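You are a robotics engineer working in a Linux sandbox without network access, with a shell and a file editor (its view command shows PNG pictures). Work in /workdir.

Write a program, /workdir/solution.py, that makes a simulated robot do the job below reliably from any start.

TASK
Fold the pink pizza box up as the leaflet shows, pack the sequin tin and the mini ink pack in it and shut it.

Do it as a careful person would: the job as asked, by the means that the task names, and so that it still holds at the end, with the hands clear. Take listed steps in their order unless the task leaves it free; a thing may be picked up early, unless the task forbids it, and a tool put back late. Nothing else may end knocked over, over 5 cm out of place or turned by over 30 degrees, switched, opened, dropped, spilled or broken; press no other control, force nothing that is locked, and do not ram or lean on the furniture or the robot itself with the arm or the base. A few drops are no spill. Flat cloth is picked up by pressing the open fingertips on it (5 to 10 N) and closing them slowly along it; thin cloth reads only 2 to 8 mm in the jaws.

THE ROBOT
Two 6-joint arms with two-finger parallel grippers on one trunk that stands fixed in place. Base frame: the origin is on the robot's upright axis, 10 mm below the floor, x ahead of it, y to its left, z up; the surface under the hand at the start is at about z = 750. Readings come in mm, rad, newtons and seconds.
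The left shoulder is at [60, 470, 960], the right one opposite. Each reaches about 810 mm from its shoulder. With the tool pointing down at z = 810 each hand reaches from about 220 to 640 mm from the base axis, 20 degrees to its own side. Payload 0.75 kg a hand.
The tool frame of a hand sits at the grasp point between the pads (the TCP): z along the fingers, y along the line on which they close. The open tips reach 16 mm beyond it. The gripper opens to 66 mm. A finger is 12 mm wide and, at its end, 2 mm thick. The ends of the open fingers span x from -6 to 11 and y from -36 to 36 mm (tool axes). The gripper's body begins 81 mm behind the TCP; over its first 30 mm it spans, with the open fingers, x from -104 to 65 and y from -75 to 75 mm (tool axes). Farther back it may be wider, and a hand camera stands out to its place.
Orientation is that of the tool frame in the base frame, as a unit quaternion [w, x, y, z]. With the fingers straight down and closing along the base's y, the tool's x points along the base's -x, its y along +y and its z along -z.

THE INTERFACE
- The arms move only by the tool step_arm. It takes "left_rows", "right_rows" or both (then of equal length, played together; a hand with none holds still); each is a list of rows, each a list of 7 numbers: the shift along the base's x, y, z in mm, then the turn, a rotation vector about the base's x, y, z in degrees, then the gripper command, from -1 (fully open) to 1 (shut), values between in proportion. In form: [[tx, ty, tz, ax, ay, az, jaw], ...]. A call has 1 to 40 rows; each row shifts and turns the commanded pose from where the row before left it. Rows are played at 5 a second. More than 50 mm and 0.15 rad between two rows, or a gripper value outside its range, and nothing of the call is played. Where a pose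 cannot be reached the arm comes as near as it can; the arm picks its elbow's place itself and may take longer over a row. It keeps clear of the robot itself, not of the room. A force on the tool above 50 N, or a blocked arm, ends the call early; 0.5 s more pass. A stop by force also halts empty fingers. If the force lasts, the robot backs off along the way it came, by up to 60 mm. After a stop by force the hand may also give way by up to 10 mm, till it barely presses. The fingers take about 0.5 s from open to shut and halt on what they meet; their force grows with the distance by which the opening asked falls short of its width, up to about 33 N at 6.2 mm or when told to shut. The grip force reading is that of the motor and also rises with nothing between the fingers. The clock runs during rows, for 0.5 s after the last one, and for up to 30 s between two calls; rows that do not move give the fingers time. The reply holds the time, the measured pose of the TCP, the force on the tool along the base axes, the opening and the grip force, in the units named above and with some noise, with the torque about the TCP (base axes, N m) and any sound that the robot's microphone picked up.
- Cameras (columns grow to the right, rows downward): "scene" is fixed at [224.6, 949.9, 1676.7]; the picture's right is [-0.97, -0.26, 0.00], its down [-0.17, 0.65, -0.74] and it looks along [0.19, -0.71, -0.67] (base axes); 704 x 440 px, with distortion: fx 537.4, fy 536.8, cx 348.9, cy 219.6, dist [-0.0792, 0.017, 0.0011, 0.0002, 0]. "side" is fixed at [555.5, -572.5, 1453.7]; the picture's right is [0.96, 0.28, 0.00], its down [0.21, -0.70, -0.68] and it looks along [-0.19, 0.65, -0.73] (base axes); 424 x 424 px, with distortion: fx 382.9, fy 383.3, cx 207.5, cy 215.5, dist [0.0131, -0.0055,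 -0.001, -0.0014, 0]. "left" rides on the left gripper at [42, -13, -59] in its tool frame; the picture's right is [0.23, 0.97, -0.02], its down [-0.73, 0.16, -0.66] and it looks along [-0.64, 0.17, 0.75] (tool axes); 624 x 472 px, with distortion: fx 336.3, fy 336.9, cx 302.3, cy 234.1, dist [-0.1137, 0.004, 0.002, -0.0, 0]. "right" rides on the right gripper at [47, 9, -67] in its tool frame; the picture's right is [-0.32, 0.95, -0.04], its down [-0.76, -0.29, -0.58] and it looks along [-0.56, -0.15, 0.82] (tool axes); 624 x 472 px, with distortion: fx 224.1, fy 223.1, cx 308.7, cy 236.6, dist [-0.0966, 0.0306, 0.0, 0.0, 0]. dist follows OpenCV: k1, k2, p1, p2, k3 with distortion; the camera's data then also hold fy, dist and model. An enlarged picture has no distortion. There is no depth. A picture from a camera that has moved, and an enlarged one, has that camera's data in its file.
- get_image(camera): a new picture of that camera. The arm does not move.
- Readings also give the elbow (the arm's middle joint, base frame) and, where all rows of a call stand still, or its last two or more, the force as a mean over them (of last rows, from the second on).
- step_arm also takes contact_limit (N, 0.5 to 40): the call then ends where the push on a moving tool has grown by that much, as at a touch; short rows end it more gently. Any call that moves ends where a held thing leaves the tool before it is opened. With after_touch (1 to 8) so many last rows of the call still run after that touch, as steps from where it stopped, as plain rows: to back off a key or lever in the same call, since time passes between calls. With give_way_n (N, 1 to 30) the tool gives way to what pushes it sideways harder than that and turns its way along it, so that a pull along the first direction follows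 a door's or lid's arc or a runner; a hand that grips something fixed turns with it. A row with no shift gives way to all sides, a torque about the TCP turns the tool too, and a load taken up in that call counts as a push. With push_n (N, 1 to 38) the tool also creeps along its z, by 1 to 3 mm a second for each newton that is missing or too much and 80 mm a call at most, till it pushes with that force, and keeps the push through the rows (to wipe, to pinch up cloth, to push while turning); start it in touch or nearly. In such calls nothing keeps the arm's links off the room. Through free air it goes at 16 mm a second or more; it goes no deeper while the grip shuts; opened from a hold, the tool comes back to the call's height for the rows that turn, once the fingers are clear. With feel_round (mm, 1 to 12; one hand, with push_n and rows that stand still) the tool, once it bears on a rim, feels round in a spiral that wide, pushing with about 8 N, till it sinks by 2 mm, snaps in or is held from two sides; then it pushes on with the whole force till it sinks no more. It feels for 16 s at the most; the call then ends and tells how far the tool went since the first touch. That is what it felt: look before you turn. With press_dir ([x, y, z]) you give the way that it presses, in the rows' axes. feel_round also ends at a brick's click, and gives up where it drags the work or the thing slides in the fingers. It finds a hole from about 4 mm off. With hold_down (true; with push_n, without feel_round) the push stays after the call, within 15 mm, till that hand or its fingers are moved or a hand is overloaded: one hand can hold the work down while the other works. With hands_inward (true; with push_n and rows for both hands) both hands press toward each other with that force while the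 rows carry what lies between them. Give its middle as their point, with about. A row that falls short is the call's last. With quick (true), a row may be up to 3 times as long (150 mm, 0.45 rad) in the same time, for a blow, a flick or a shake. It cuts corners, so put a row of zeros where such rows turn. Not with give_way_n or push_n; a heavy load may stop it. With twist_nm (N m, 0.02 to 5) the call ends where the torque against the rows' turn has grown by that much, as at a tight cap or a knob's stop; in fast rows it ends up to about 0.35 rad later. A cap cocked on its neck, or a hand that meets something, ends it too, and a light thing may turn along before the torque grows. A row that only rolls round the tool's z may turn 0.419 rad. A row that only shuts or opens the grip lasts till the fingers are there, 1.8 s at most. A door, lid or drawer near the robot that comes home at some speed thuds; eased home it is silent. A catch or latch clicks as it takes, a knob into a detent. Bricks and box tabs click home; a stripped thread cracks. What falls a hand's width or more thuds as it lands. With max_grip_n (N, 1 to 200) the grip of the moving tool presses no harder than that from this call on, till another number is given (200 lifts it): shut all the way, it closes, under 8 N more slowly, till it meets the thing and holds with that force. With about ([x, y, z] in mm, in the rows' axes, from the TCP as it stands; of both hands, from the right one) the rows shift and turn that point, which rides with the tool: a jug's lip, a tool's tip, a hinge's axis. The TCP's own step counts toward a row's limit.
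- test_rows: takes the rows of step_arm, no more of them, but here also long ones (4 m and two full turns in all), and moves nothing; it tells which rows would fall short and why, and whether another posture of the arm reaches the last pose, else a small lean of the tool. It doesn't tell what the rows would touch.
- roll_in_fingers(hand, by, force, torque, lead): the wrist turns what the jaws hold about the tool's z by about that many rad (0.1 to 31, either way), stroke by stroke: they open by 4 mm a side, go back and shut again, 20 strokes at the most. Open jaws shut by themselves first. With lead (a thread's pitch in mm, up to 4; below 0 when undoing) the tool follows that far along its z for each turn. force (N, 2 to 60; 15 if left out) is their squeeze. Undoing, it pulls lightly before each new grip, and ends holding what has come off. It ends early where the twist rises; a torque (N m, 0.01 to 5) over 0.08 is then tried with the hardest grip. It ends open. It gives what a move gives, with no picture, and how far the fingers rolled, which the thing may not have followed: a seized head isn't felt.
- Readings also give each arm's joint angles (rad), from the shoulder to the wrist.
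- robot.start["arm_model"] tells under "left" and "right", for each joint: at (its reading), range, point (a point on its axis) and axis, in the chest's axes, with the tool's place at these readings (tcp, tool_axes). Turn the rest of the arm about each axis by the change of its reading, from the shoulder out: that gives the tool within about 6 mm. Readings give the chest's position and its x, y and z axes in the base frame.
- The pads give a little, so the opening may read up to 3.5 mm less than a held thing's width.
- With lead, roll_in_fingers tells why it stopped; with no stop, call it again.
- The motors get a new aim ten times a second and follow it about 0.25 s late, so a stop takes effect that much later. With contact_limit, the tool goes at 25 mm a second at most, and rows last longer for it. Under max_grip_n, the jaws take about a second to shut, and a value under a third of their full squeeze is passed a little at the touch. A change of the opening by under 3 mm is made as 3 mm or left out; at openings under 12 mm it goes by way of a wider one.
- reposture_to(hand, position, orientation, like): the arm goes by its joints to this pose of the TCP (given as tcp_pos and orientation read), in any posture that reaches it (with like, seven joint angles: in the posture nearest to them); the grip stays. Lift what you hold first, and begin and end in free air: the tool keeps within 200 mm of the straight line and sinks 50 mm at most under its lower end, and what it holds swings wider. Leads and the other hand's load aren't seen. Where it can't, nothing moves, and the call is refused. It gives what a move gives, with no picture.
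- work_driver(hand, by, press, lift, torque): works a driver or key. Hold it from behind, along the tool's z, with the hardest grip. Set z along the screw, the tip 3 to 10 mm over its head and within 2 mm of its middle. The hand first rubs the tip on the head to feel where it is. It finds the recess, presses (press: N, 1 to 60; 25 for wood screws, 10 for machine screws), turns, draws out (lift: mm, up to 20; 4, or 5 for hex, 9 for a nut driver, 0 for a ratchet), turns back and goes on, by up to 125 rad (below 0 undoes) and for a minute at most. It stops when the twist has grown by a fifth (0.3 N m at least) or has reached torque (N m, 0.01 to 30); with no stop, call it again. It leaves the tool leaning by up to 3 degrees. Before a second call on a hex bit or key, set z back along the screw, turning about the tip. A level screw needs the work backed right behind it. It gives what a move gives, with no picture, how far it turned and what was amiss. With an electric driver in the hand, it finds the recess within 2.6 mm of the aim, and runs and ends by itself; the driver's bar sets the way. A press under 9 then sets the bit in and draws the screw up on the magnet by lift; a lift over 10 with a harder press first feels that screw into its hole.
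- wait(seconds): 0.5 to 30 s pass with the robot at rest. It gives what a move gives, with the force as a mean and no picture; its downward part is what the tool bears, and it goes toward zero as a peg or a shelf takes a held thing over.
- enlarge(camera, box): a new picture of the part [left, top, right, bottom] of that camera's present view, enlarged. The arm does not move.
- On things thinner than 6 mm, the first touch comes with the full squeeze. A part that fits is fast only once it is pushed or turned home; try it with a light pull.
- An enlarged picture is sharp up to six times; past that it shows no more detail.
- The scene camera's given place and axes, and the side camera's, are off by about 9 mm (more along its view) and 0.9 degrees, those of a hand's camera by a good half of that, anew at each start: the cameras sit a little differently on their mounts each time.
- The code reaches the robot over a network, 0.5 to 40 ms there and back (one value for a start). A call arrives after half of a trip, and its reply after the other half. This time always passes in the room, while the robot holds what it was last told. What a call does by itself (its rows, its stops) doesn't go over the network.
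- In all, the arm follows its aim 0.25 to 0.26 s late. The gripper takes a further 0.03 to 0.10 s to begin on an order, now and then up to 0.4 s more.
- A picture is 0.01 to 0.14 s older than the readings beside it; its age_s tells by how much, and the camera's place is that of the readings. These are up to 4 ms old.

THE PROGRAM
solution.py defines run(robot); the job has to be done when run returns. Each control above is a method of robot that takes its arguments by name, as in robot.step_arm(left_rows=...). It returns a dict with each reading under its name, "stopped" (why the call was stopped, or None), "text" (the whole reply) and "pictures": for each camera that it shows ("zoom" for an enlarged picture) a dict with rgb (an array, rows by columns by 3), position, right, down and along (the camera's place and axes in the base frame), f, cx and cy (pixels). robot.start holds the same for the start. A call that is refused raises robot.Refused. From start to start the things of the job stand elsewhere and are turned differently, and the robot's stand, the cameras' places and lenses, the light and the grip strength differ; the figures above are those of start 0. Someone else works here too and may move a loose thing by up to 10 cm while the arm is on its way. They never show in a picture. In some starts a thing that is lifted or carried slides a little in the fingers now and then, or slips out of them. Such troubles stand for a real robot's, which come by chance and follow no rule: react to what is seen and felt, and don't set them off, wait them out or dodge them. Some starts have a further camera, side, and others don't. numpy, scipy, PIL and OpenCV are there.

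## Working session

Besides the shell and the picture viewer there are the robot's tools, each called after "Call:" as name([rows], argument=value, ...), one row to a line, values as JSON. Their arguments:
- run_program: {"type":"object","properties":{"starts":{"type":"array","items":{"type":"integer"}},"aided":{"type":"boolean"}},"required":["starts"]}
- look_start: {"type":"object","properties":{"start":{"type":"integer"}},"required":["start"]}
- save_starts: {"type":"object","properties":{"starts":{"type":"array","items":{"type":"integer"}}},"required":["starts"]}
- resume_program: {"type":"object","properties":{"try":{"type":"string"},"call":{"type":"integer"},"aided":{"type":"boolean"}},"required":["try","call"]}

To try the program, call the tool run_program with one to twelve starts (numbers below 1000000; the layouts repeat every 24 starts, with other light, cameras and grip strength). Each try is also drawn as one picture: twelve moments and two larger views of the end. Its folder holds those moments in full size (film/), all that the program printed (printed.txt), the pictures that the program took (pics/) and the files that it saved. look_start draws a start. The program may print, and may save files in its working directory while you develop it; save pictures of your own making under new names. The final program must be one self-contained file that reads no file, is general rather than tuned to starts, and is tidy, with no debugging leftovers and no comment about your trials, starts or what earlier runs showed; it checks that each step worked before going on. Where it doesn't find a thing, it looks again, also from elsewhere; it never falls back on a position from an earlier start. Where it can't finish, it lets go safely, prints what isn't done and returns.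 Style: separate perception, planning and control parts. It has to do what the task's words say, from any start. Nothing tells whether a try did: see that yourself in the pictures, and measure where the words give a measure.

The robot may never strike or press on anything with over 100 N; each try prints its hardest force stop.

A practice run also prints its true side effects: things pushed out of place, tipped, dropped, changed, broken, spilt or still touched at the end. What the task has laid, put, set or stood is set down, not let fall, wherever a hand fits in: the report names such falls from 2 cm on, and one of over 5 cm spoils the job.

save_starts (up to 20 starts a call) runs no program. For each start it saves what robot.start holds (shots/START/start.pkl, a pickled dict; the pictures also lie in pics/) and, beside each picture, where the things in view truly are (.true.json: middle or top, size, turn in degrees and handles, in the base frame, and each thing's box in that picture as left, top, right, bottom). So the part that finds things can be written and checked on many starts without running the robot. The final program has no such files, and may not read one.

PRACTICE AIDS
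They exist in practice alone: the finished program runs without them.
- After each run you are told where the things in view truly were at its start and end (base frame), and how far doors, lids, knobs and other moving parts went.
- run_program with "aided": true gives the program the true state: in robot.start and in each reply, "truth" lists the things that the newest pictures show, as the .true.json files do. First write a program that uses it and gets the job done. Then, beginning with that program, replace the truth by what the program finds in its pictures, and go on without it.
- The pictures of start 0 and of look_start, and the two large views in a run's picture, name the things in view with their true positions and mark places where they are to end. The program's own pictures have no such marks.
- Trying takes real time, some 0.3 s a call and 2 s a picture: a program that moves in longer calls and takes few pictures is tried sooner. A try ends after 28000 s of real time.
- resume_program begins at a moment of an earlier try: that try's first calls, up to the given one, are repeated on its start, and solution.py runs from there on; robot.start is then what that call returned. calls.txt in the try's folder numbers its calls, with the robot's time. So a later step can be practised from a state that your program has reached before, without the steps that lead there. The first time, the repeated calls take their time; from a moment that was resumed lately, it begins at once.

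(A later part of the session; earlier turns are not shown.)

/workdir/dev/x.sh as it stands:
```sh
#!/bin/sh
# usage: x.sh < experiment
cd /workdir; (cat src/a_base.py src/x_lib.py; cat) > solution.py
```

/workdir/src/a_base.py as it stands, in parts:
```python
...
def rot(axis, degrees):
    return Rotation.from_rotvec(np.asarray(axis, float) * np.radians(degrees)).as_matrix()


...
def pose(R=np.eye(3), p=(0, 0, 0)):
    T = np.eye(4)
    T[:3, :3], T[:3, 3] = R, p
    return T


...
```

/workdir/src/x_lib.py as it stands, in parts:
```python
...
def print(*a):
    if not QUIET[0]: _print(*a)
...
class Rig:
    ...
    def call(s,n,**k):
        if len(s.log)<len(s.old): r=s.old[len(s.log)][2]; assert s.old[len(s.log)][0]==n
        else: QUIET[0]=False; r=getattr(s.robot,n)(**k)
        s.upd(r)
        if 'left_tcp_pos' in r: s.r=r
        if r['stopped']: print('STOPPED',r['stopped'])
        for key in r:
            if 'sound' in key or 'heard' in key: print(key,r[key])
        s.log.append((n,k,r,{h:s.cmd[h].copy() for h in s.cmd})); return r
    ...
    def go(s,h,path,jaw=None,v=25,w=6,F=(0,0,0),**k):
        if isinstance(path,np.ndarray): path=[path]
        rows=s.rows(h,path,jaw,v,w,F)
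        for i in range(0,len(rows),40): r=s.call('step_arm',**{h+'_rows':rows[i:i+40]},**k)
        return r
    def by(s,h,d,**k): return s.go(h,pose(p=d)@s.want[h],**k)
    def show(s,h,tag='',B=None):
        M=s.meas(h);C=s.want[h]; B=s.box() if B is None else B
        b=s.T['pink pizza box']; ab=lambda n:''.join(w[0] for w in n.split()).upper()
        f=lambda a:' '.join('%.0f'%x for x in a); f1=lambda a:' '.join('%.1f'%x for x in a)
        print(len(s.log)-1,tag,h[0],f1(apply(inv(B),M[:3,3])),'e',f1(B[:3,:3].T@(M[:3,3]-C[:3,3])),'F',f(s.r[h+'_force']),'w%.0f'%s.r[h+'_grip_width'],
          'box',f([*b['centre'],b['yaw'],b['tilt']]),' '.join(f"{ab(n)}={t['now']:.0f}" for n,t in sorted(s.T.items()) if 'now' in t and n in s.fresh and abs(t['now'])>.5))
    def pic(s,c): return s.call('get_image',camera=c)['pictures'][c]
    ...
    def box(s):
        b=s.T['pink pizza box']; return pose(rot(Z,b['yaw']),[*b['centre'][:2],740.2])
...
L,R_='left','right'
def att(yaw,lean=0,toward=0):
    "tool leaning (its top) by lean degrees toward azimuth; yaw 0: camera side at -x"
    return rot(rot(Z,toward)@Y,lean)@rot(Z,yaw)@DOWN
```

View /workdir/dev/a.png

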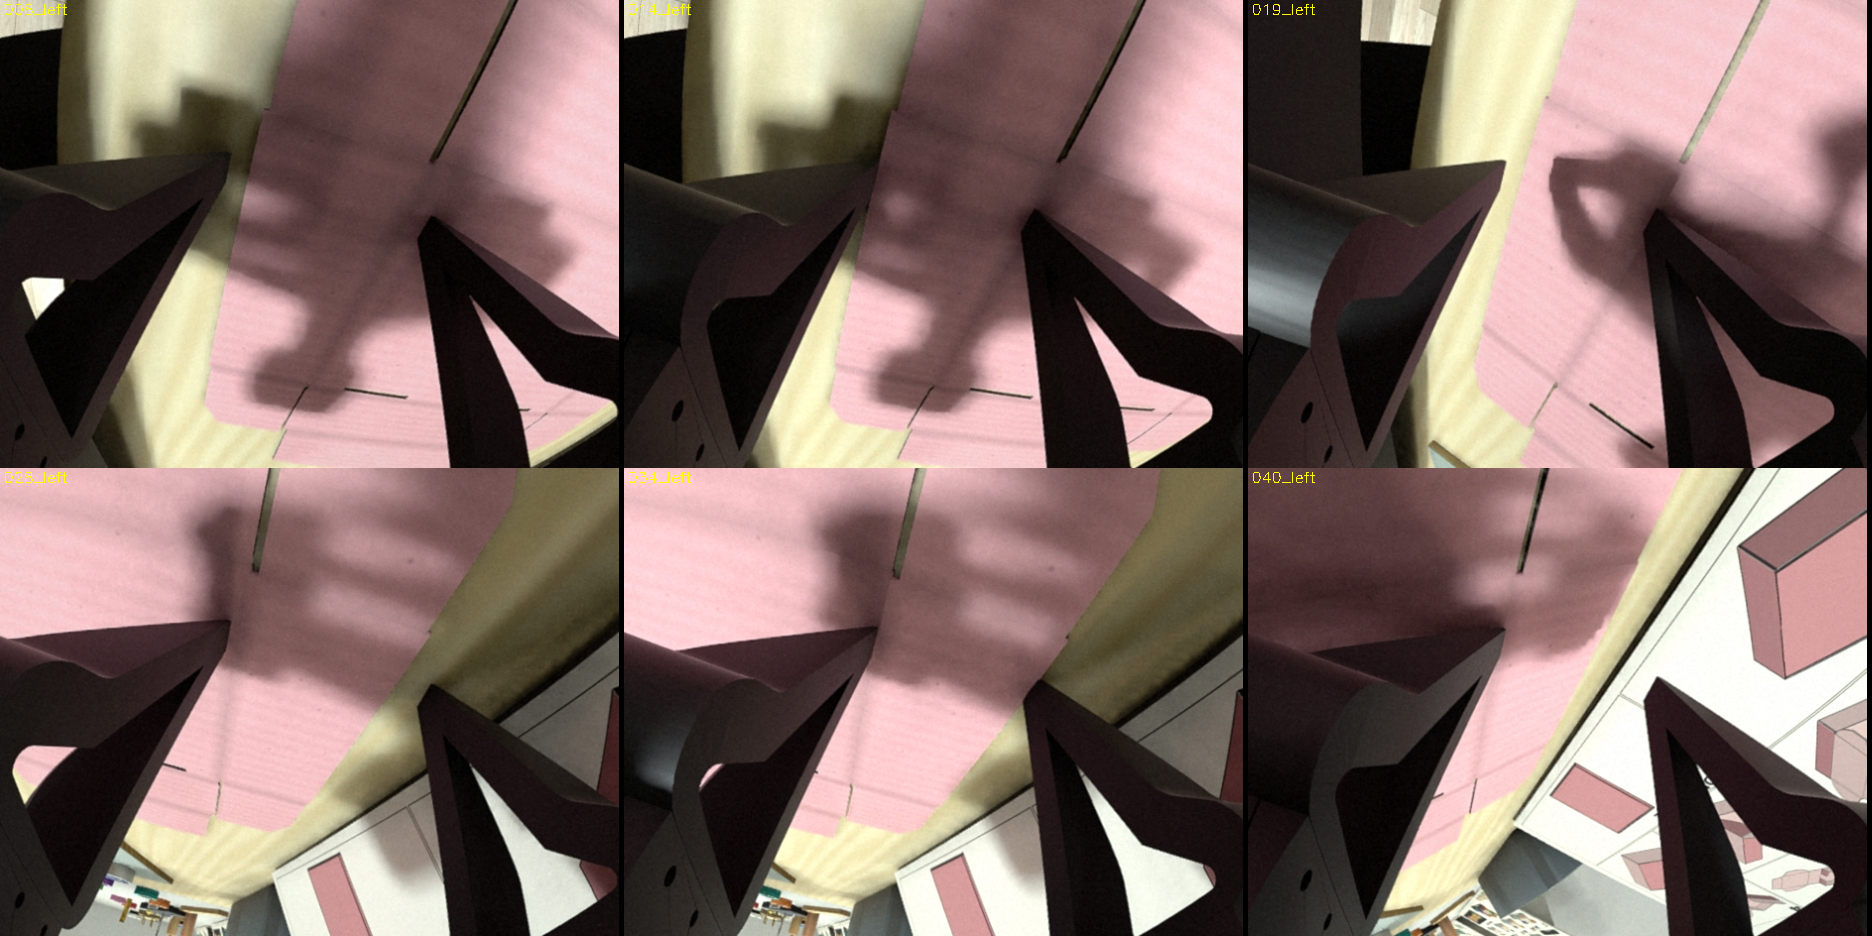

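```bash
cd /workdir
python3 - <<'E'
s=open('src/x_lib.py').read()
s=s.replace("""            if 'sound' in key or 'heard' in key: print(key,r[key])""","""            if not key.startswith(('left_','right_','chest','time','text','stopped','truth','pictures','taken')) and 'allow a turn' not in key and n!='enlarge': print(key,r[key])""")
s=s.replace("'w%.0f'%s.r[h+'_grip_width'],","'w%.1f/%.0f'%(s.r[h+'_grip_width'],s.r[h+'_grip_force']),")
open('src/x_lib.py','w').write(s)
E
cat > dev/e2.py <<'E'
def pinch(g,H,depth,yaw,mode,peak,P=20,lx=0):
    # H: hinge frame, x outward
    side=1 if yaw==-90 else -1
    def F(a,z,w,x): return H@pose(rot(Y,-a)@rot(X,lx)@att(yaw),[x,0,z])@pose(p=[0,side*w/2,0])
    z=1.4+6*abs(np.sin(np.radians(lx))); x0=depth+3-66
    g.go(L,[F(-1.2,60,66,x0),F(-1.2,10,66,x0)],jaw=66,max_grip_n=200)
    g.go(L,F(-1.2,z,66,x0),v=3)
    g.go(L,[F(-1.2,z,66,x0)]*2,F=[0,0,-P]); g.show(L,mode); g.pic(L)
    if mode=='lim':
        g.go(L,[F(-1.2,z,66,x0)]*6,F=[0,0,-P],jaw=0,max_grip_n=7); g.show(L)
    else:
        g.go(L,[F(-1.2,z,66,x0)]*2,F=[0,0,-P],jaw=60); g.show(L)
    w=g.r['left_grip_width']; x=x0+(66-w)/2
    for a,j in ((3,60),(10,57),(25,54),(peak,54)):
        g.go(L,F(a,z,w,x),F=[0,0,-P],w=4,jaw=None if mode=='lim' else j); g.show(L)
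    g.pic(L)
    g.go(L,[g.want[L]]*2,jaw=66); g.show(L)
    g.by(L,[0,0,60]); g.show(L)
def main(g):
    g.go(R_,pose(att(0),[300,-300,950]))
    pinch(g,g.box()@pose(p=[77.2,194,0]),46,-90,'lim',45)
    pinch(g,g.box()@pose(rot(Z,90),[0,238.6,0]),44,-90,'pos',45)
    pinch(g,g.box()@pose(p=[81,45,0]),52,-90,'lim',40,lx=-14)
E
dev/x.sh < dev/e2.py
```

```text
(no output)
```

Call:
run_program(starts=[7], aided=true)

```text
start 7: the program ran to its end; ended at 58 s after 39 calls; force stops 1, the hardest at 50 N; side effects: none; picture: runs/012_start7/film.png
truly, at the start (base frame, mm): pink pizza box middle [365.0, 43.0, 741.0], turned -3.0 degrees; sequin tin middle [318.0, -362.0, 756.0], turned -56.0 degrees; pink pizza box inside top [365.0, 45.0, 742.0], turned -3.0 degrees; mini ink pack middle [277.0, -282.0, 756.0], turned 89.0 degrees; small project board middle [292.0, -316.0, 744.0], turned 12.0 degrees; pink pizza box left side middle [258.0, 50.0, 741.0], turned to -0.0 degrees (shut 90.0, open 0.0); pink pizza box left front ear middle [253.0, -42.0, 741.0], turned to -0.0 degrees (shut 90.0, open 0.0); pink pizza box front wall middle [359.0, -47.0, 741.0], turned to -0.0 degrees (shut 90.0, open 0.0); pink pizza box left back ear middle [263.0, 139.0, 741.0], turned to 0.0 degrees (shut 90.0, open 0.0); pink pizza box wall top middle [358.0, -76.0, 741.0], turned to -0.0 degrees (shut 90.0, open 0.0); pink pizza box back wall middle [370.0, 134.0, 741.0], turned to -0.0 degrees (shut 90.0, open 0.0); pink pizza box inner wall middle [356.0, -103.0, 741.0], turned to 0.0 degrees (shut 90.0, open 0.0); pink pizza box right side middle [471.0, 37.0, 741.0], turned to -0.0 degrees (shut 90.0, open 0.0); pink pizza box right front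 ear middle [466.0, -54.0, 741.0], turned to -0.0 degrees (shut 90.0, open 0.0); pink pizza box left lid wing middle [278.0, 230.0, 741.0], turned to 0.0 degrees (shut 90.0, open 0.0); teal dotty washi roll middle [311.0, -610.0, 747.0], turned -123.0 degrees
truly, at the end (base frame, mm): pink pizza box middle [413.0, 8.0, 746.0], turned 38.0 degrees; sequin tin middle [318.0, -362.0, 756.0], turned -56.0 degrees; pink pizza box inside top [412.0, 9.0, 747.0], turned 38.0 degrees; mini ink pack middle [277.0, -282.0, 756.0], turned 89.0 degrees; pink pizza box right side middle [497.0, 74.0, 745.0], turned to -0.8 degrees (shut 90.0, open 0.0); pink pizza box right back ear middle [442.0, 145.0, 749.0], turned to 0.8 degrees (shut 90.0, open 0.0); pink pizza box right front ear middle [553.0, 2.0, 742.0], turned to 0.3 degrees (shut 90.0, open 0.0); pink pizza box back wall middle [357.0, 79.0, 744.0], turned to -10.7 degrees (shut 90.0, open 0.0); pink pizza box right lid wing middle [376.0, 209.0, 751.0], turned to 28.5 degrees (shut 90.0, open 0.0); pink pizza box front wall middle [469.0, -63.0, 742.0], turned to 0.1 degrees (shut 90.0, open 0.0); small project board middle [292.0, -316.0, 744.0], turned 12.0 degrees; pink pizza box wall top middle [486.0, -85.0, 741.0], turned to 1.0 degrees (shut 90.0, open 0.0); pink pizza box lid middle [304.0, 148.0, 742.0], turned to 9.8 degrees (shut 90.0, open 0.0); pizza box leaflet middle [718.0, -12.0, 872.0], turned -99.0 degrees; pink pizza box inner wall middle [504.0, -107.0, 741.0], turned to 0.9 degrees (shut 90.0, open 0.0); pink pizza box left side middle [329.0, -58.0, 746.0], turned to -0.0 degrees (shut 90.0, open 0.0)
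truly, parts that move: pink pizza box left side turns from 90 (shut) to 0 (open) degrees: -0 at the start, -0.6 to -0 on the way, -0 at the end; pink pizza box left front ear turns from 90 (shut) to 0 (open) degrees: -0 at the start, -0 to -0 on the way, -0 at the end; pink pizza box front wall turns from 90 (shut) to 0 (open) degrees: -0 at the start, -9.8 to 2 on the way, 0.1 at the end; pink pizza box left back ear turns from 90 (shut) to 0 (open) degrees: 0 at the start, -0.7 to 0 on the way, 0 at the end; pink pizza box wall top turns from 90 (shut) to 0 (open) degrees: -0 at the start, -0 to 1.1 on the way, 1 at the end; pink pizza box back wall turns from 90 (shut) to 0 (open) degrees: -0 at the start, -41.9 to -0 on the way, -10.7 at the end; pink pizza box inner wall turns from 90 (shut) to 0 (open) degrees: 0 at the start, 0 to 1 on the way, 0.9 at the end; pink pizza box right side turns from 90 (shut) to 0 (open) degrees: -0 at the start, -3.8 to 6.1 on the way, -0.8 at the end
W=-10 L=26 RBE=2 RFE=-22 RLW=50 RS=3
stops so far 1, the hardest at 50 N
20  l 14.9 201.6 19.2 e -11.4 -11.8 18.5 F -5 -2 3 w60.5/2 box 504 122 849 43 53 BW=-36 FW=-9 L=22 RBE=1 RFE=-21 RLW=50 RS=3
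stops so far 1, the hardest at 50 N
21  l 32.0 209.5 26.0 e -5.8 -16.0 23.0 F -7 6 2 w59.9/0 box 497 101 844 41 50 BW=-27 FW=-2 L=15 RBE=1 RFE=-13 RLW=39
stops so far 1, the hardest at 50 N
22  l 29.4 210.9 30.3 e -5.3 -17.8 23.6 F -10 7 2 w56.8/0 box 498 98 844 40 50 BW=-26 FW=-2 L=15 RBE=1 RFE=-14 RLW=37
stops so far 1, the hardest at 50 N
23  l 48.1 210.2 36.0 e -7.0 -21.8 21.8 F -8 8 2 w53.8/0 box 488 82 834 41 42 BW=-22 FW=-1 L=16 RBE=1 RFE=-16 RLW=29 RS=-1
stops so far 1, the hardest at 50 N
24  l 69.1 209.4 40.3 e -8.2 -24.3 17.5 F -9 9 2 w53.8/0 box 472 60 804 41 26 BW=-15 FW=2 L=18 RBE=1 RFE=-13 RLW=29 RS=-1
stops so far 1, the hardest at 50 N
26  l 78.1 213.7 50.9 e -2.0 -24.8 28.1 F -5 5 -4 w65.8/0 box 469 53 800 40 22 BW=-15 FW=1 L=18 RBE=1 RFE=-14 RLW=29 RS=-1
stops so far 1, the hardest at 50 N
27  l 83.8 211.5 119.1 e 0.6 -29.5 36.3 F -2 2 -6 w65.8/0 box 447 42 748 35 3 BW=-14 FW=1 LBE=-1 LLW=1 LS=-1 L=11 RBE=1 RFE=-1 RLW=28
stops so far 1, the hardest at 50 N
stops so far 1, the hardest at 50 N
stops so far 1, the hardest at 50 N
30 lim l 99.1 30.1 6.5 e -6.6 -7.9 4.4 F 7 -3 4 w65.8/0 box 444 44 749 37 2 BW=-6 FW=1 IW=1 LBE=-1 LS=-1 L=11 RBE=1 RLW=28 RS=-4 WT=1
stops so far 1, the hardest at 50 N
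32  l 125.6 31.4 4.7 e -6.0 -4.7 2.6 F 2 -2 4 w0.0/25 box 426 27 744 39 1 BW=-5 IW=1 LBE=-1 LS=-1 L=10 RBE=1 RLW=28 RS=-3 WT=1
stops so far 1, the hardest at 50 N
33  l 125.9 29.7 4.8 e -7.9 -6.0 1.9 F 13 -8 -4 w0.0/24 box 424 26 744 39 1 BW=-5 IW=1 LBE=-1 LS=-1 L=10 RBE=1 RFE=1 RLW=28 RS=-3 WT=1
stops so far 1, the hardest at 50 N
34  l 125.3 30.0 5.5 e -7.9 -4.9 2.7 F 12 -9 -3 w0.0/25 box 424 27 744 39 1 BW=-5 IW=1 LBE=-1 LS=-1 L=10 RBE=1 RFE=1 RLW=28 RS=-3 WT=1
stops so far 1, the hardest at 50 N
35  l 124.6 30.0 3.5 e -7.2 -4.7 0.6 F 8 -9 7 w0.0/25 box 425 28 741 39 0 IW=1 L=10 RBE=1 RLW=28 WT=1
stops so far 1, the hardest at 50 N
36  l 124.6 30.3 4.1 e -6.5 -5.1 1.3 F 2 -2 4 w0.0/25 box 426 28 741 39 0 BW=-1 IW=1 L=10 RBE=1 RLW=28 RS=-1 WT=1
stops so far 1, the hardest at 50 N
38  l 150.7 25.3 27.9 e -1.5 -20.7 25.1 F -6 8 -1 w65.8/0 box 414 8 743 38 1 BW=-6 IW=1 L=10 RBE=1 RFE=1 RLW=28 RS=-1 WT=1
stops so far 1, the hardest at 50 N
39  l 149.8 22.0 95.4 e -3.1 -23.4 32.6 F -2 3 -5 w65.8/0 box 413 8 746 38 2 BW=-11 IW=1 L=10 RBE=1 RLW=28 RS=-1 WT=1
```

```bash
cd /workdir; ls; ls src dev runs; cat dev/x.sh
```

```text
dev
pics
runs
shots
solution.py
src
start0
dev:
a.png
b.png
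c1.pkl
c1.py
c2.py
col.py
common.py
e1.py
e2.py
j1.py
j2.py
j3.py
j4.py
m0.png
m1.png
mont.py
plat.py
rect.npy
rect.py
x.sh

runs:
003_start16
004_start17
005_start7
006_start7
007_start12
007_start18
007_start7
008_start7
009_start7
010_start7
011_start7
012_start7

src:
a_base.py
b_cam.py
x_lib.py
#!/bin/sh
# usage: x.sh < experiment
cd /workdir; (cat src/a_base.py src/x_lib.py; cat) > solution.py
```

```bash
cd /workdir; cat src/a_base.py; cat src/x_lib.py; cat dev/e2.py
```

```text
import cv2
import numpy as np
from scipy.optimize import least_squares
from scipy.spatial.transform import Rotation

X, Y, Z = np.eye(3)


def rot(axis, degrees):
    return Rotation.from_rotvec(np.asarray(axis, float) * np.radians(degrees)).as_matrix()


def exp(v):
    return cv2.Rodrigues(np.asarray(v, float))[0]


def log(R):
    return Rotation.from_matrix(R).as_rotvec()


def unit(v):
    v = np.asarray(v, float)
    return v / np.linalg.norm(v)


def pose(R=np.eye(3), p=(0, 0, 0)):
    T = np.eye(4)
    T[:3, :3], T[:3, 3] = R, p
    return T


def inv(T):
    return pose(T[:3, :3].T, -T[:3, :3].T @ T[:3, 3])


def apply(T, P):
    return np.asarray(P, float) @ T[:3, :3].T + T[:3, 3]


def ry(a):
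    c, s = np.cos(a), np.sin(a)
    return np.array([[c, 0, s], [0, 1, 0], [-s, 0, c]])


def rz(a):
    c, s = np.cos(a), np.sin(a)
    return np.array([[c, -s, 0], [s, c, 0], [0, 0, 1]])

SHOULDER = {'left': np.array([60., 470, 960]), 'right': np.array([60., -470, 960])}
UPPER = np.array([59.55, 0, 300.])

def joints(r, hand):
    q = np.delete(np.array(r[hand + '_joint angles']), 2)
    if hand == 'left': q[[0, 3, 5]] *= -1
    return q

def fk(hand, q, full=False):
    R1 = rz(q[0]); R2 = R1 @ ry(q[1]); R3 = R2 @ ry(q[2]); R4 = R3 @ rz(q[3]); R5 = R4 @ ry(q[4]); R6 = R5 @ rz(q[5])
    s = SHOULDER[hand]; e = s + R2 @ UPPER; w = e + 300 * R3[:, 2]
    T = pose(R6, w + 200 * R6[:, 2])
    if full: return T, np.array([s, s, e, w, w, w]), np.array([Z, R1[:, 1], R1[:, 1], R3[:, 2], R4[:, 1], R5[:, 2]])
    return T

def ik(hand, T):
    w = T[:3, 3] - 200 * T[:3, 2] - SHOULDER[hand]
    d = np.linalg.norm(w); a = np.linalg.norm(UPPER); off = np.arctan2(UPPER[0], UPPER[2])
    c = (d * d - a * a - 300 ** 2) / (2 * a * 300)
    if abs(c) > 1: return None
    e = np.arccos(c); q0 = np.arctan2(w[1], w[0])
    q1 = np.arctan2(np.hypot(*w[:2]), w[2]) - np.arctan2(300 * np.sin(e), a + 300 * c) - off
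    q2 = e + off
    M = (rz(q0) @ ry(q1 + q2)).T @ T[:3, :3]
    return np.array([q0, q1, q2, np.arctan2(M[1, 2], M[0, 2]), np.arccos(np.clip(M[2, 2], -1, 1)), np.arctan2(M[2, 1], -M[2, 0])])

def read_pose(r, hand):
    w, x, y, z = r[hand + '_orientation']
    return pose(Rotation.from_quat([x, y, z, w]).as_matrix(), r[hand + '_tcp_pos'])

def tool(z, y):
    z = unit(z); y = unit(np.asarray(y, float) - z * np.dot(y, z))
    return np.array([np.cross(y, z), y, z]).T
DOWN = tool(-Z, Y)

def grav(h,q):
    T,P,A=fk(h,q,True); w=P[3]; e=P[2]; s=P[0]
    M=[(1,(s+e)/2,.8),(2,(e+w)/2,.75),(5,w+T[:3,2]*90-T[:3,0]*12,.75)]
    return np.array([sum(np.cross(c-P[j],[0,0,-9.81*m])@A[j]/1000 for k,c,m in M if k>=j) for j in range(6)])
import pickle,glob
np.set_printoptions(precision=1,suppress=True,linewidth=200)
OFF={'left':np.radians([0.2,0.24,-0.33,1.4,1.97,-2.23]),'right':np.radians([1.35,0.09,-0.51,1.1,-3.41,-3.22])}
RESUME=None
_print=print; QUIET=[False]
def print(*a):
    if not QUIET[0]: _print(*a)
def fric(h,q):
    g=grav(h,q)
    return np.radians([.18,1.1+.115*(g[1]-6),.5,.17,.28,.19]),np.radians([0,-1.25-.18*(g[1]-6),-.42,-.8*g[3],.06-.4*g[4],0])
KP=np.array([150,210,220,50,60,20.])
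class Rig:
    def __init__(s,robot):
        s.robot=robot; s.old=[]
        if RESUME: s.old=pickle.load(open(glob.glob(f'/workdir/runs/{RESUME[0]}*/log.pkl')[0],'rb'))[:RESUME[1]+1]; QUIET[0]=True
        s.r=s.old[0][2] if RESUME else robot.start; s.log=[('start',{},s.r,None)]
        s.cams={c:p for c,p in s.r['pictures'].items() if c not in SHOULDER}
        s.cmd={}; s.want={}; s.q={}; s.dir={}
        s.jaw={h:-1 for h in SHOULDER}
        s.T={}; s.upd(s.r)
        for h,sg in (('left',1),('right',-1)):
            T=pose(DOWN,[340,sg*230,980]); s.cmd[h]=T
            s.call('reposture_to',hand=h,position=T[:3,3].tolist(),orientation=[0,0,1,0])
            s.q[h]=joints(s.r,h); s.want[h]=s.meas(h); s.dir[h]=np.zeros(6)
    def upd(s,r):
        s.fresh=[]
        for t in r.get('truth',[]): n=t['name'].replace('pink pizza box ',''); s.T[n]=t; s.fresh.append(n)
    def call(s,n,**k):
        if len(s.log)<len(s.old): r=s.old[len(s.log)][2]; assert s.old[len(s.log)][0]==n
        else: QUIET[0]=False; r=getattr(s.robot,n)(**k)
        s.upd(r)
        if 'left_tcp_pos' in r: s.r=r
        if r['stopped']: print('STOPPED',r['stopped'])
        for key in r:
            if not key.startswith(('left_','right_','chest','time','text','stopped','truth','pictures','taken')) and 'allow a turn' not in key and n!='enlarge': print(key,r[key])
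        s.log.append((n,k,r,{h:s.cmd[h].copy() for h in s.cmd})); return r
    def meas(s,h):
        "true pose of tip frame"
        return fk(h,joints(s.r,h)+OFF[h])@pose(p=[0,0,16])
    def rows(s,h,path,jaw,v,w,F=(0,0,0)):
        rows=[]
        if jaw is not None: s.jaw[h]=1-jaw/33
        for T,f in zip(path,np.broadcast_to(F,(len(path),3))):
            C=s.want[h]; dp=T[:3,3]-C[:3,3]; dr=log(T[:3,:3]@C[:3,:3].T)
            n=int(np.ceil(max(np.linalg.norm(dp)/v,np.degrees(np.linalg.norm(dr))/w,1e-6)))
            for t in np.arange(1,n+1)/n:
                W=pose(exp(dr*t)@C[:3,:3],C[:3,3]+dp*t); q=ik(h,W@pose(p=[0,0,-16]))
                if q is None: raise Exception(f'UNREACHABLE {h} {W[:3,3]}')
                alt=q*[1,1,1,1,-1,1]+[0,0,0,np.pi,0,np.pi]; alt[3:]=(alt[3:]+np.pi)%(2*np.pi)-np.pi
                q=min((q,alt),key=lambda a:abs(a-s.q[h]).sum())-OFF[h]
                if abs(q-s.q[h]).max()>.6 or abs(q[[3,5]]).max()>3.03 or q[4]>2.19 or q[1]>1.22: print('JOINT',h,np.degrees(q))
                s.dir[h]=np.clip(s.dir[h]+(q-s.q[h])/np.radians(.06),-1,1); s.q[h]=q
                band,bias=fric(h,q); _,P,A=fk(h,q,True); K=fk(h,q+bias+band*s.dir[h]+np.cross(A,W[:3,3]-P)@f/1000/KP)
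                d=np.r_[K[:3,3]-s.cmd[h][:3,3],np.degrees(log(K[:3,:3]@s.cmd[h][:3,:3].T))]; s.cmd[h]=K
                m=int(np.ceil(max(np.linalg.norm(d[:3])/49,np.linalg.norm(d[3:])/8.5,1e-6)))
                rows+=[[*map(float,d/m),s.jaw[h]]]*m
            s.want[h]=T.copy()
        return rows
    def go(s,h,path,jaw=None,v=25,w=6,F=(0,0,0),**k):
        if isinstance(path,np.ndarray): path=[path]
        rows=s.rows(h,path,jaw,v,w,F)
        for i in range(0,len(rows),40): r=s.call('step_arm',**{h+'_rows':rows[i:i+40]},**k)
        return r
    def by(s,h,d,**k): return s.go(h,pose(p=d)@s.want[h],**k)
    def show(s,h,tag='',B=None):
        M=s.meas(h);C=s.want[h]; B=s.box() if B is None else B
        b=s.T['pink pizza box']; ab=lambda n:''.join(w[0] for w in n.split()).upper()
        f=lambda a:' '.join('%.0f'%x for x in a); f1=lambda a:' '.join('%.1f'%x for x in a)
        print(len(s.log)-1,tag,h[0],f1(apply(inv(B),M[:3,3])),'e',f1(B[:3,:3].T@(M[:3,3]-C[:3,3])),'F',f(s.r[h+'_force']),'w%.1f/%.0f'%(s.r[h+'_grip_width'],s.r[h+'_grip_force']),
          'box',f([*b['centre'],b['yaw'],b['tilt']]),' '.join(f"{ab(n)}={t['now']:.0f}" for n,t in sorted(s.T.items()) if 'now' in t and n in s.fresh and abs(t['now'])>.5))
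    def pic(s,c): return s.call('get_image',camera=c)['pictures'][c]
    def zoom(s,c,p,r):
        P=s.cams[c]
        d=np.array([P['right'],P['down'],P['along']])@(np.array(p)-P['position']); u=d[:2]/d[2]; u=u*(1+P['dist'][0]*u@u)*P['f']+[P['cx'],P['cy']]; k=r*P['f']/d[2]
        H,W=P['rgb'].shape[:2]; a=k*W/H
        return s.call('enlarge',camera=c,box=[int(max(0,u[0]-a)),int(max(0,u[1]-k)),int(min(W,u[0]+a)),int(min(H,u[1]+k))])['pictures']['zoom']
    def box(s):
        b=s.T['pink pizza box']; return pose(rot(Z,b['yaw']),[*b['centre'][:2],740.2])
def run(robot):
    g=Rig(robot)
    try: main(g)
    finally: pickle.dump(g.log,open('log.pkl','wb'))
L,R_='left','right'
def att(yaw,lean=0,toward=0):
    "tool leaning (its top) by lean degrees toward azimuth; yaw 0: camera side at -x"
    return rot(rot(Z,toward)@Y,lean)@rot(Z,yaw)@DOWN
def pinch(g,H,depth,yaw,mode,peak,P=20,lx=0):
    # H: hinge frame, x outward
    side=1 if yaw==-90 else -1
    def F(a,z,w,x): return H@pose(rot(Y,-a)@rot(X,lx)@att(yaw),[x,0,z])@pose(p=[0,side*w/2,0])
    z=1.4+6*abs(np.sin(np.radians(lx))); x0=depth+3-66
    g.go(L,[F(-1.2,60,66,x0),F(-1.2,10,66,x0)],jaw=66,max_grip_n=200)
    g.go(L,F(-1.2,z,66,x0),v=3)
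    g.go(L,[F(-1.2,z,66,x0)]*2,F=[0,0,-P]); g.show(L,mode); g.pic(L)
    if mode=='lim':
        g.go(L,[F(-1.2,z,66,x0)]*6,F=[0,0,-P],jaw=0,max_grip_n=7); g.show(L)
    else:
        g.go(L,[F(-1.2,z,66,x0)]*2,F=[0,0,-P],jaw=60); g.show(L)
    w=g.r['left_grip_width']; x=x0+(66-w)/2
    for a,j in ((3,60),(10,57),(25,54),(peak,54)):
        g.go(L,F(a,z,w,x),F=[0,0,-P],w=4,jaw=None if mode=='lim' else j); g.show(L)
    g.pic(L)
    g.go(L,[g.want[L]]*2,jaw=66); g.show(L)
    g.by(L,[0,0,60]); g.show(L)
def main(g):
    g.go(R_,pose(att(0),[300,-300,950]))
    pinch(g,g.box()@pose(p=[77.2,194,0]),46,-90,'lim',45)
    pinch(g,g.box()@pose(rot(Z,90),[0,238.6,0]),44,-90,'pos',45)
    pinch(g,g.box()@pose(p=[81,45,0]),52,-90,'lim',40,lx=-14)
```

```bash
cd /workdir; head -c 5000 runs/012_start7/printed.txt; ls runs/012_start7 runs/012_start7/pics runs/012_start7/film
```

```text
6 lim l 93.4 195.0 -0.6 e 0.2 1.0 -1.3 F 13 -6 28 w65.5/0 box 365 43 741 -3 0 
8  l 90.5 194.9 -0.3 e -1.7 1.0 -1.1 F 7 -4 30 w59.1/7 box 366 43 741 -3 0 
9  l 89.6 195.1 2.5 e -3.6 2.1 -0.4 F 12 -5 12 w59.1/7 box 365 44 741 -3 0 RLW=6
10  l 88.1 194.8 5.4 e -4.7 1.8 -1.1 F 10 -6 14 w58.5/5 box 365 44 741 -3 0 RLW=15
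11  l 78.0 194.5 9.3 e -8.6 2.7 -4.6 F 1 -1 9 w37.8/0 box 369 45 741 -3 0 RLW=5
12  l 59.1 195.1 2.0 e -12.4 4.3 -20.3 F 4 -1 11 w0.0/24 box 375 47 741 -4 0 RLW=5
14  l 81.3 195.5 25.1 e 1.0 2.2 2.8 F -4 4 11 w65.0/0 box 366 45 741 -4 0 RLW=5
15  l 85.2 193.7 82.1 e -1.0 -1.1 -0.2 F -0 -1 -6 w66.1/0 box 360 44 804 -4 18 BW=-2 L=-5 RFE=1 RLW=5
STOPPED stopped in row 2 (left hand): the force on the tool passed its limit at 50 N (the readings are from after the stop); the commanded pose is now the measured one
stops so far 1, the hardest at 50 N
18 pos l 17.5 202.0 18.1 e -11.7 -11.6 17.4 F -4 -3 3 w66.1/0 box 505 122 849 44 54 BW=-38 FW=-10 L=26 RBE=2 RFE=-22 RLW=50 RS=3
stops so far 1, the hardest at 50 N
20  l 14.9 201.6 19.2 e -11.4 -11.8 18.5 F -5 -2 3 w60.5/2 box 504 122 849 43 53 BW=-36 FW=-9 L=22 RBE=1 RFE=-21 RLW=50 RS=3
stops so far 1, the hardest at 50 N
21  l 32.0 209.5 26.0 e -5.8 -16.0 23.0 F -7 6 2 w59.9/0 box 497 101 844 41 50 BW=-27 FW=-2 L=15 RBE=1 RFE=-13 RLW=39
stops so far 1, the hardest at 50 N
22  l 29.4 210.9 30.3 e -5.3 -17.8 23.6 F -10 7 2 w56.8/0 box 498 98 844 40 50 BW=-26 FW=-2 L=15 RBE=1 RFE=-14 RLW=37
stops so far 1, the hardest at 50 N
23  l 48.1 210.2 36.0 e -7.0 -21.8 21.8 F -8 8 2 w53.8/0 box 488 82 834 41 42 BW=-22 FW=-1 L=16 RBE=1 RFE=-16 RLW=29 RS=-1
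stops so far 1, the hardest at 50 N
24  l 69.1 209.4 40.3 e -8.2 -24.3 17.5 F -9 9 2 w53.8/0 box 472 60 804 41 26 BW=-15 FW=2 L=18 RBE=1 RFE=-13 RLW=29 RS=-1
stops so far 1, the hardest at 50 N
26  l 78.1 213.7 50.9 e -2.0 -24.8 28.1 F -5 5 -4 w65.8/0 box 469 53 800 40 22 BW=-15 FW=1 L=18 RBE=1 RFE=-14 RLW=29 RS=-1
stops so far 1, the hardest at 50 N
27  l 83.8 211.5 119.1 e 0.6 -29.5 36.3 F -2 2 -6 w65.8/0 box 447 42 748 35 3 BW=-14 FW=1 LBE=-1 LLW=1 LS=-1 L=11 RBE=1 RFE=-1 RLW=28
stops so far 1, the hardest at 50 N
stops so far 1, the hardest at 50 N
stops so far 1, the hardest at 50 N
30 lim l 99.1 30.1 6.5 e -6.6 -7.9 4.4 F 7 -3 4 w65.8/0 box 444 44 749 37 2 BW=-6 FW=1 IW=1 LBE=-1 LS=-1 L=11 RBE=1 RLW=28 RS=-4 WT=1
stops so far 1, the hardest at 50 N
32  l 125.6 31.4 4.7 e -6.0 -4.7 2.6 F 2 -2 4 w0.0/25 box 426 27 744 39 1 BW=-5 IW=1 LBE=-1 LS=-1 L=10 RBE=1 RLW=28 RS=-3 WT=1
stops so far 1, the hardest at 50 N
33  l 125.9 29.7 4.8 e -7.9 -6.0 1.9 F 13 -8 -4 w0.0/24 box 424 26 744 39 1 BW=-5 IW=1 LBE=-1 LS=-1 L=10 RBE=1 RFE=1 RLW=28 RS=-3 WT=1
stops so far 1, the hardest at 50 N
34  l 125.3 30.0 5.5 e -7.9 -4.9 2.7 F 12 -9 -3 w0.0/25 box 424 27 744 39 1 BW=-5 IW=1 LBE=-1 LS=-1 L=10 RBE=1 RFE=1 RLW=28 RS=-3 WT=1
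stops so far 1, the hardest at 50 N
35  l 124.6 30.0 3.5 e -7.2 -4.7 0.6 F 8 -9 7 w0.0/25 box 425 28 741 39 0 IW=1 L=10 RBE=1 RLW=28 WT=1
stops so far 1, the hardest at 50 N
36  l 124.6 30.3 4.1 e -6.5 -5.1 1.3 F 2 -2 4 w0.0/25 box 426 28 741 39 0 BW=-1 IW=1 L=10 RBE=1 RLW=28 RS=-1 WT=1
stops so far 1, the hardest at 50 N
38  l 150.7 25.3 27.9 e -1.5 -20.7 25.1 F -6 8 -1 w65.8/0 box 414 8 743 38 1 BW=-6 IW=1 L=10 RBE=1 RFE=1 RLW=28 RS=-1 WT=1
stops so far 1, the hardest at 50 N
39  l 149.8 22.0 95.4 e -3.1 -23.4 32.6 F -2 3 -5 w65.8/0 box 413 8 746 38 2 BW=-11 IW=1 L=10 RBE=1 RLW=28 RS=-1 WT=1
runs/012_start7:
calls.txt
film
film.png
log.pkl
pics
printed.txt
solution.py

runs/012_start7/film:
00_0s.png
01_9s.png
02_17s.png
03_23s.png
04_30s.png
05_35s.png
06_35s.png
07_40s.png
08_46s.png
09_51s.png
10_57s.png
11_58s.png

runs/012_start7/pics:
000_left.json
000_left.png
000_right.json
000_right.png
000_scene.json
000_scene.png
000_side.json
000_side.png
008_left.json
008_left.png
016_left.json
016_left.png
023_left.json
023_left.png
030_left.json
030_left.png
038_left.json
038_left.png
045_left.json
045_left.png
```

```bash
cd /workdir; python3 -c "
import cv2,numpy as np
a=[cv2.imread('runs/012_start7/pics/%s.png'%n) for n in ('008_left','016_left','023_left')]
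b=[cv2.imread('runs/012_start7/film/%s.png'%n) for n in ('02_17s','03_23s','04_30s')]
print(b[0].shape)
b=[cv2.resize(x,(624,int(624*x.shape[0]/x.shape[1]))) for x in b]
cv2.imwrite('dev/a.png',np.vstack([np.hstack(a),np.hstack(b)]))
"; head -20 runs/012_start7/calls.txt | cut -c1-200
```

```text
(400, 640, 3)
1 2.0 s reposture_to
2 3.2 s reposture_to
3 4.6 s step_arm
4 8.7 s step_arm
5 9.8 s step_arm
6 10.8 s step_arm
7 10.8 s get_image
8 17.4 s step_arm
9 18.3 s step_arm
10 19.2 s step_arm
11 21.1 s step_arm
12 23.1 s step_arm
13 23.1 s get_image
14 24.1 s step_arm
15 25.2 s step_arm
16 29.6 s step_arm
17 30.7 s step_arm
18 31.7 s step_arm
19 31.8 s get_image
20 32.7 s step_arm
```

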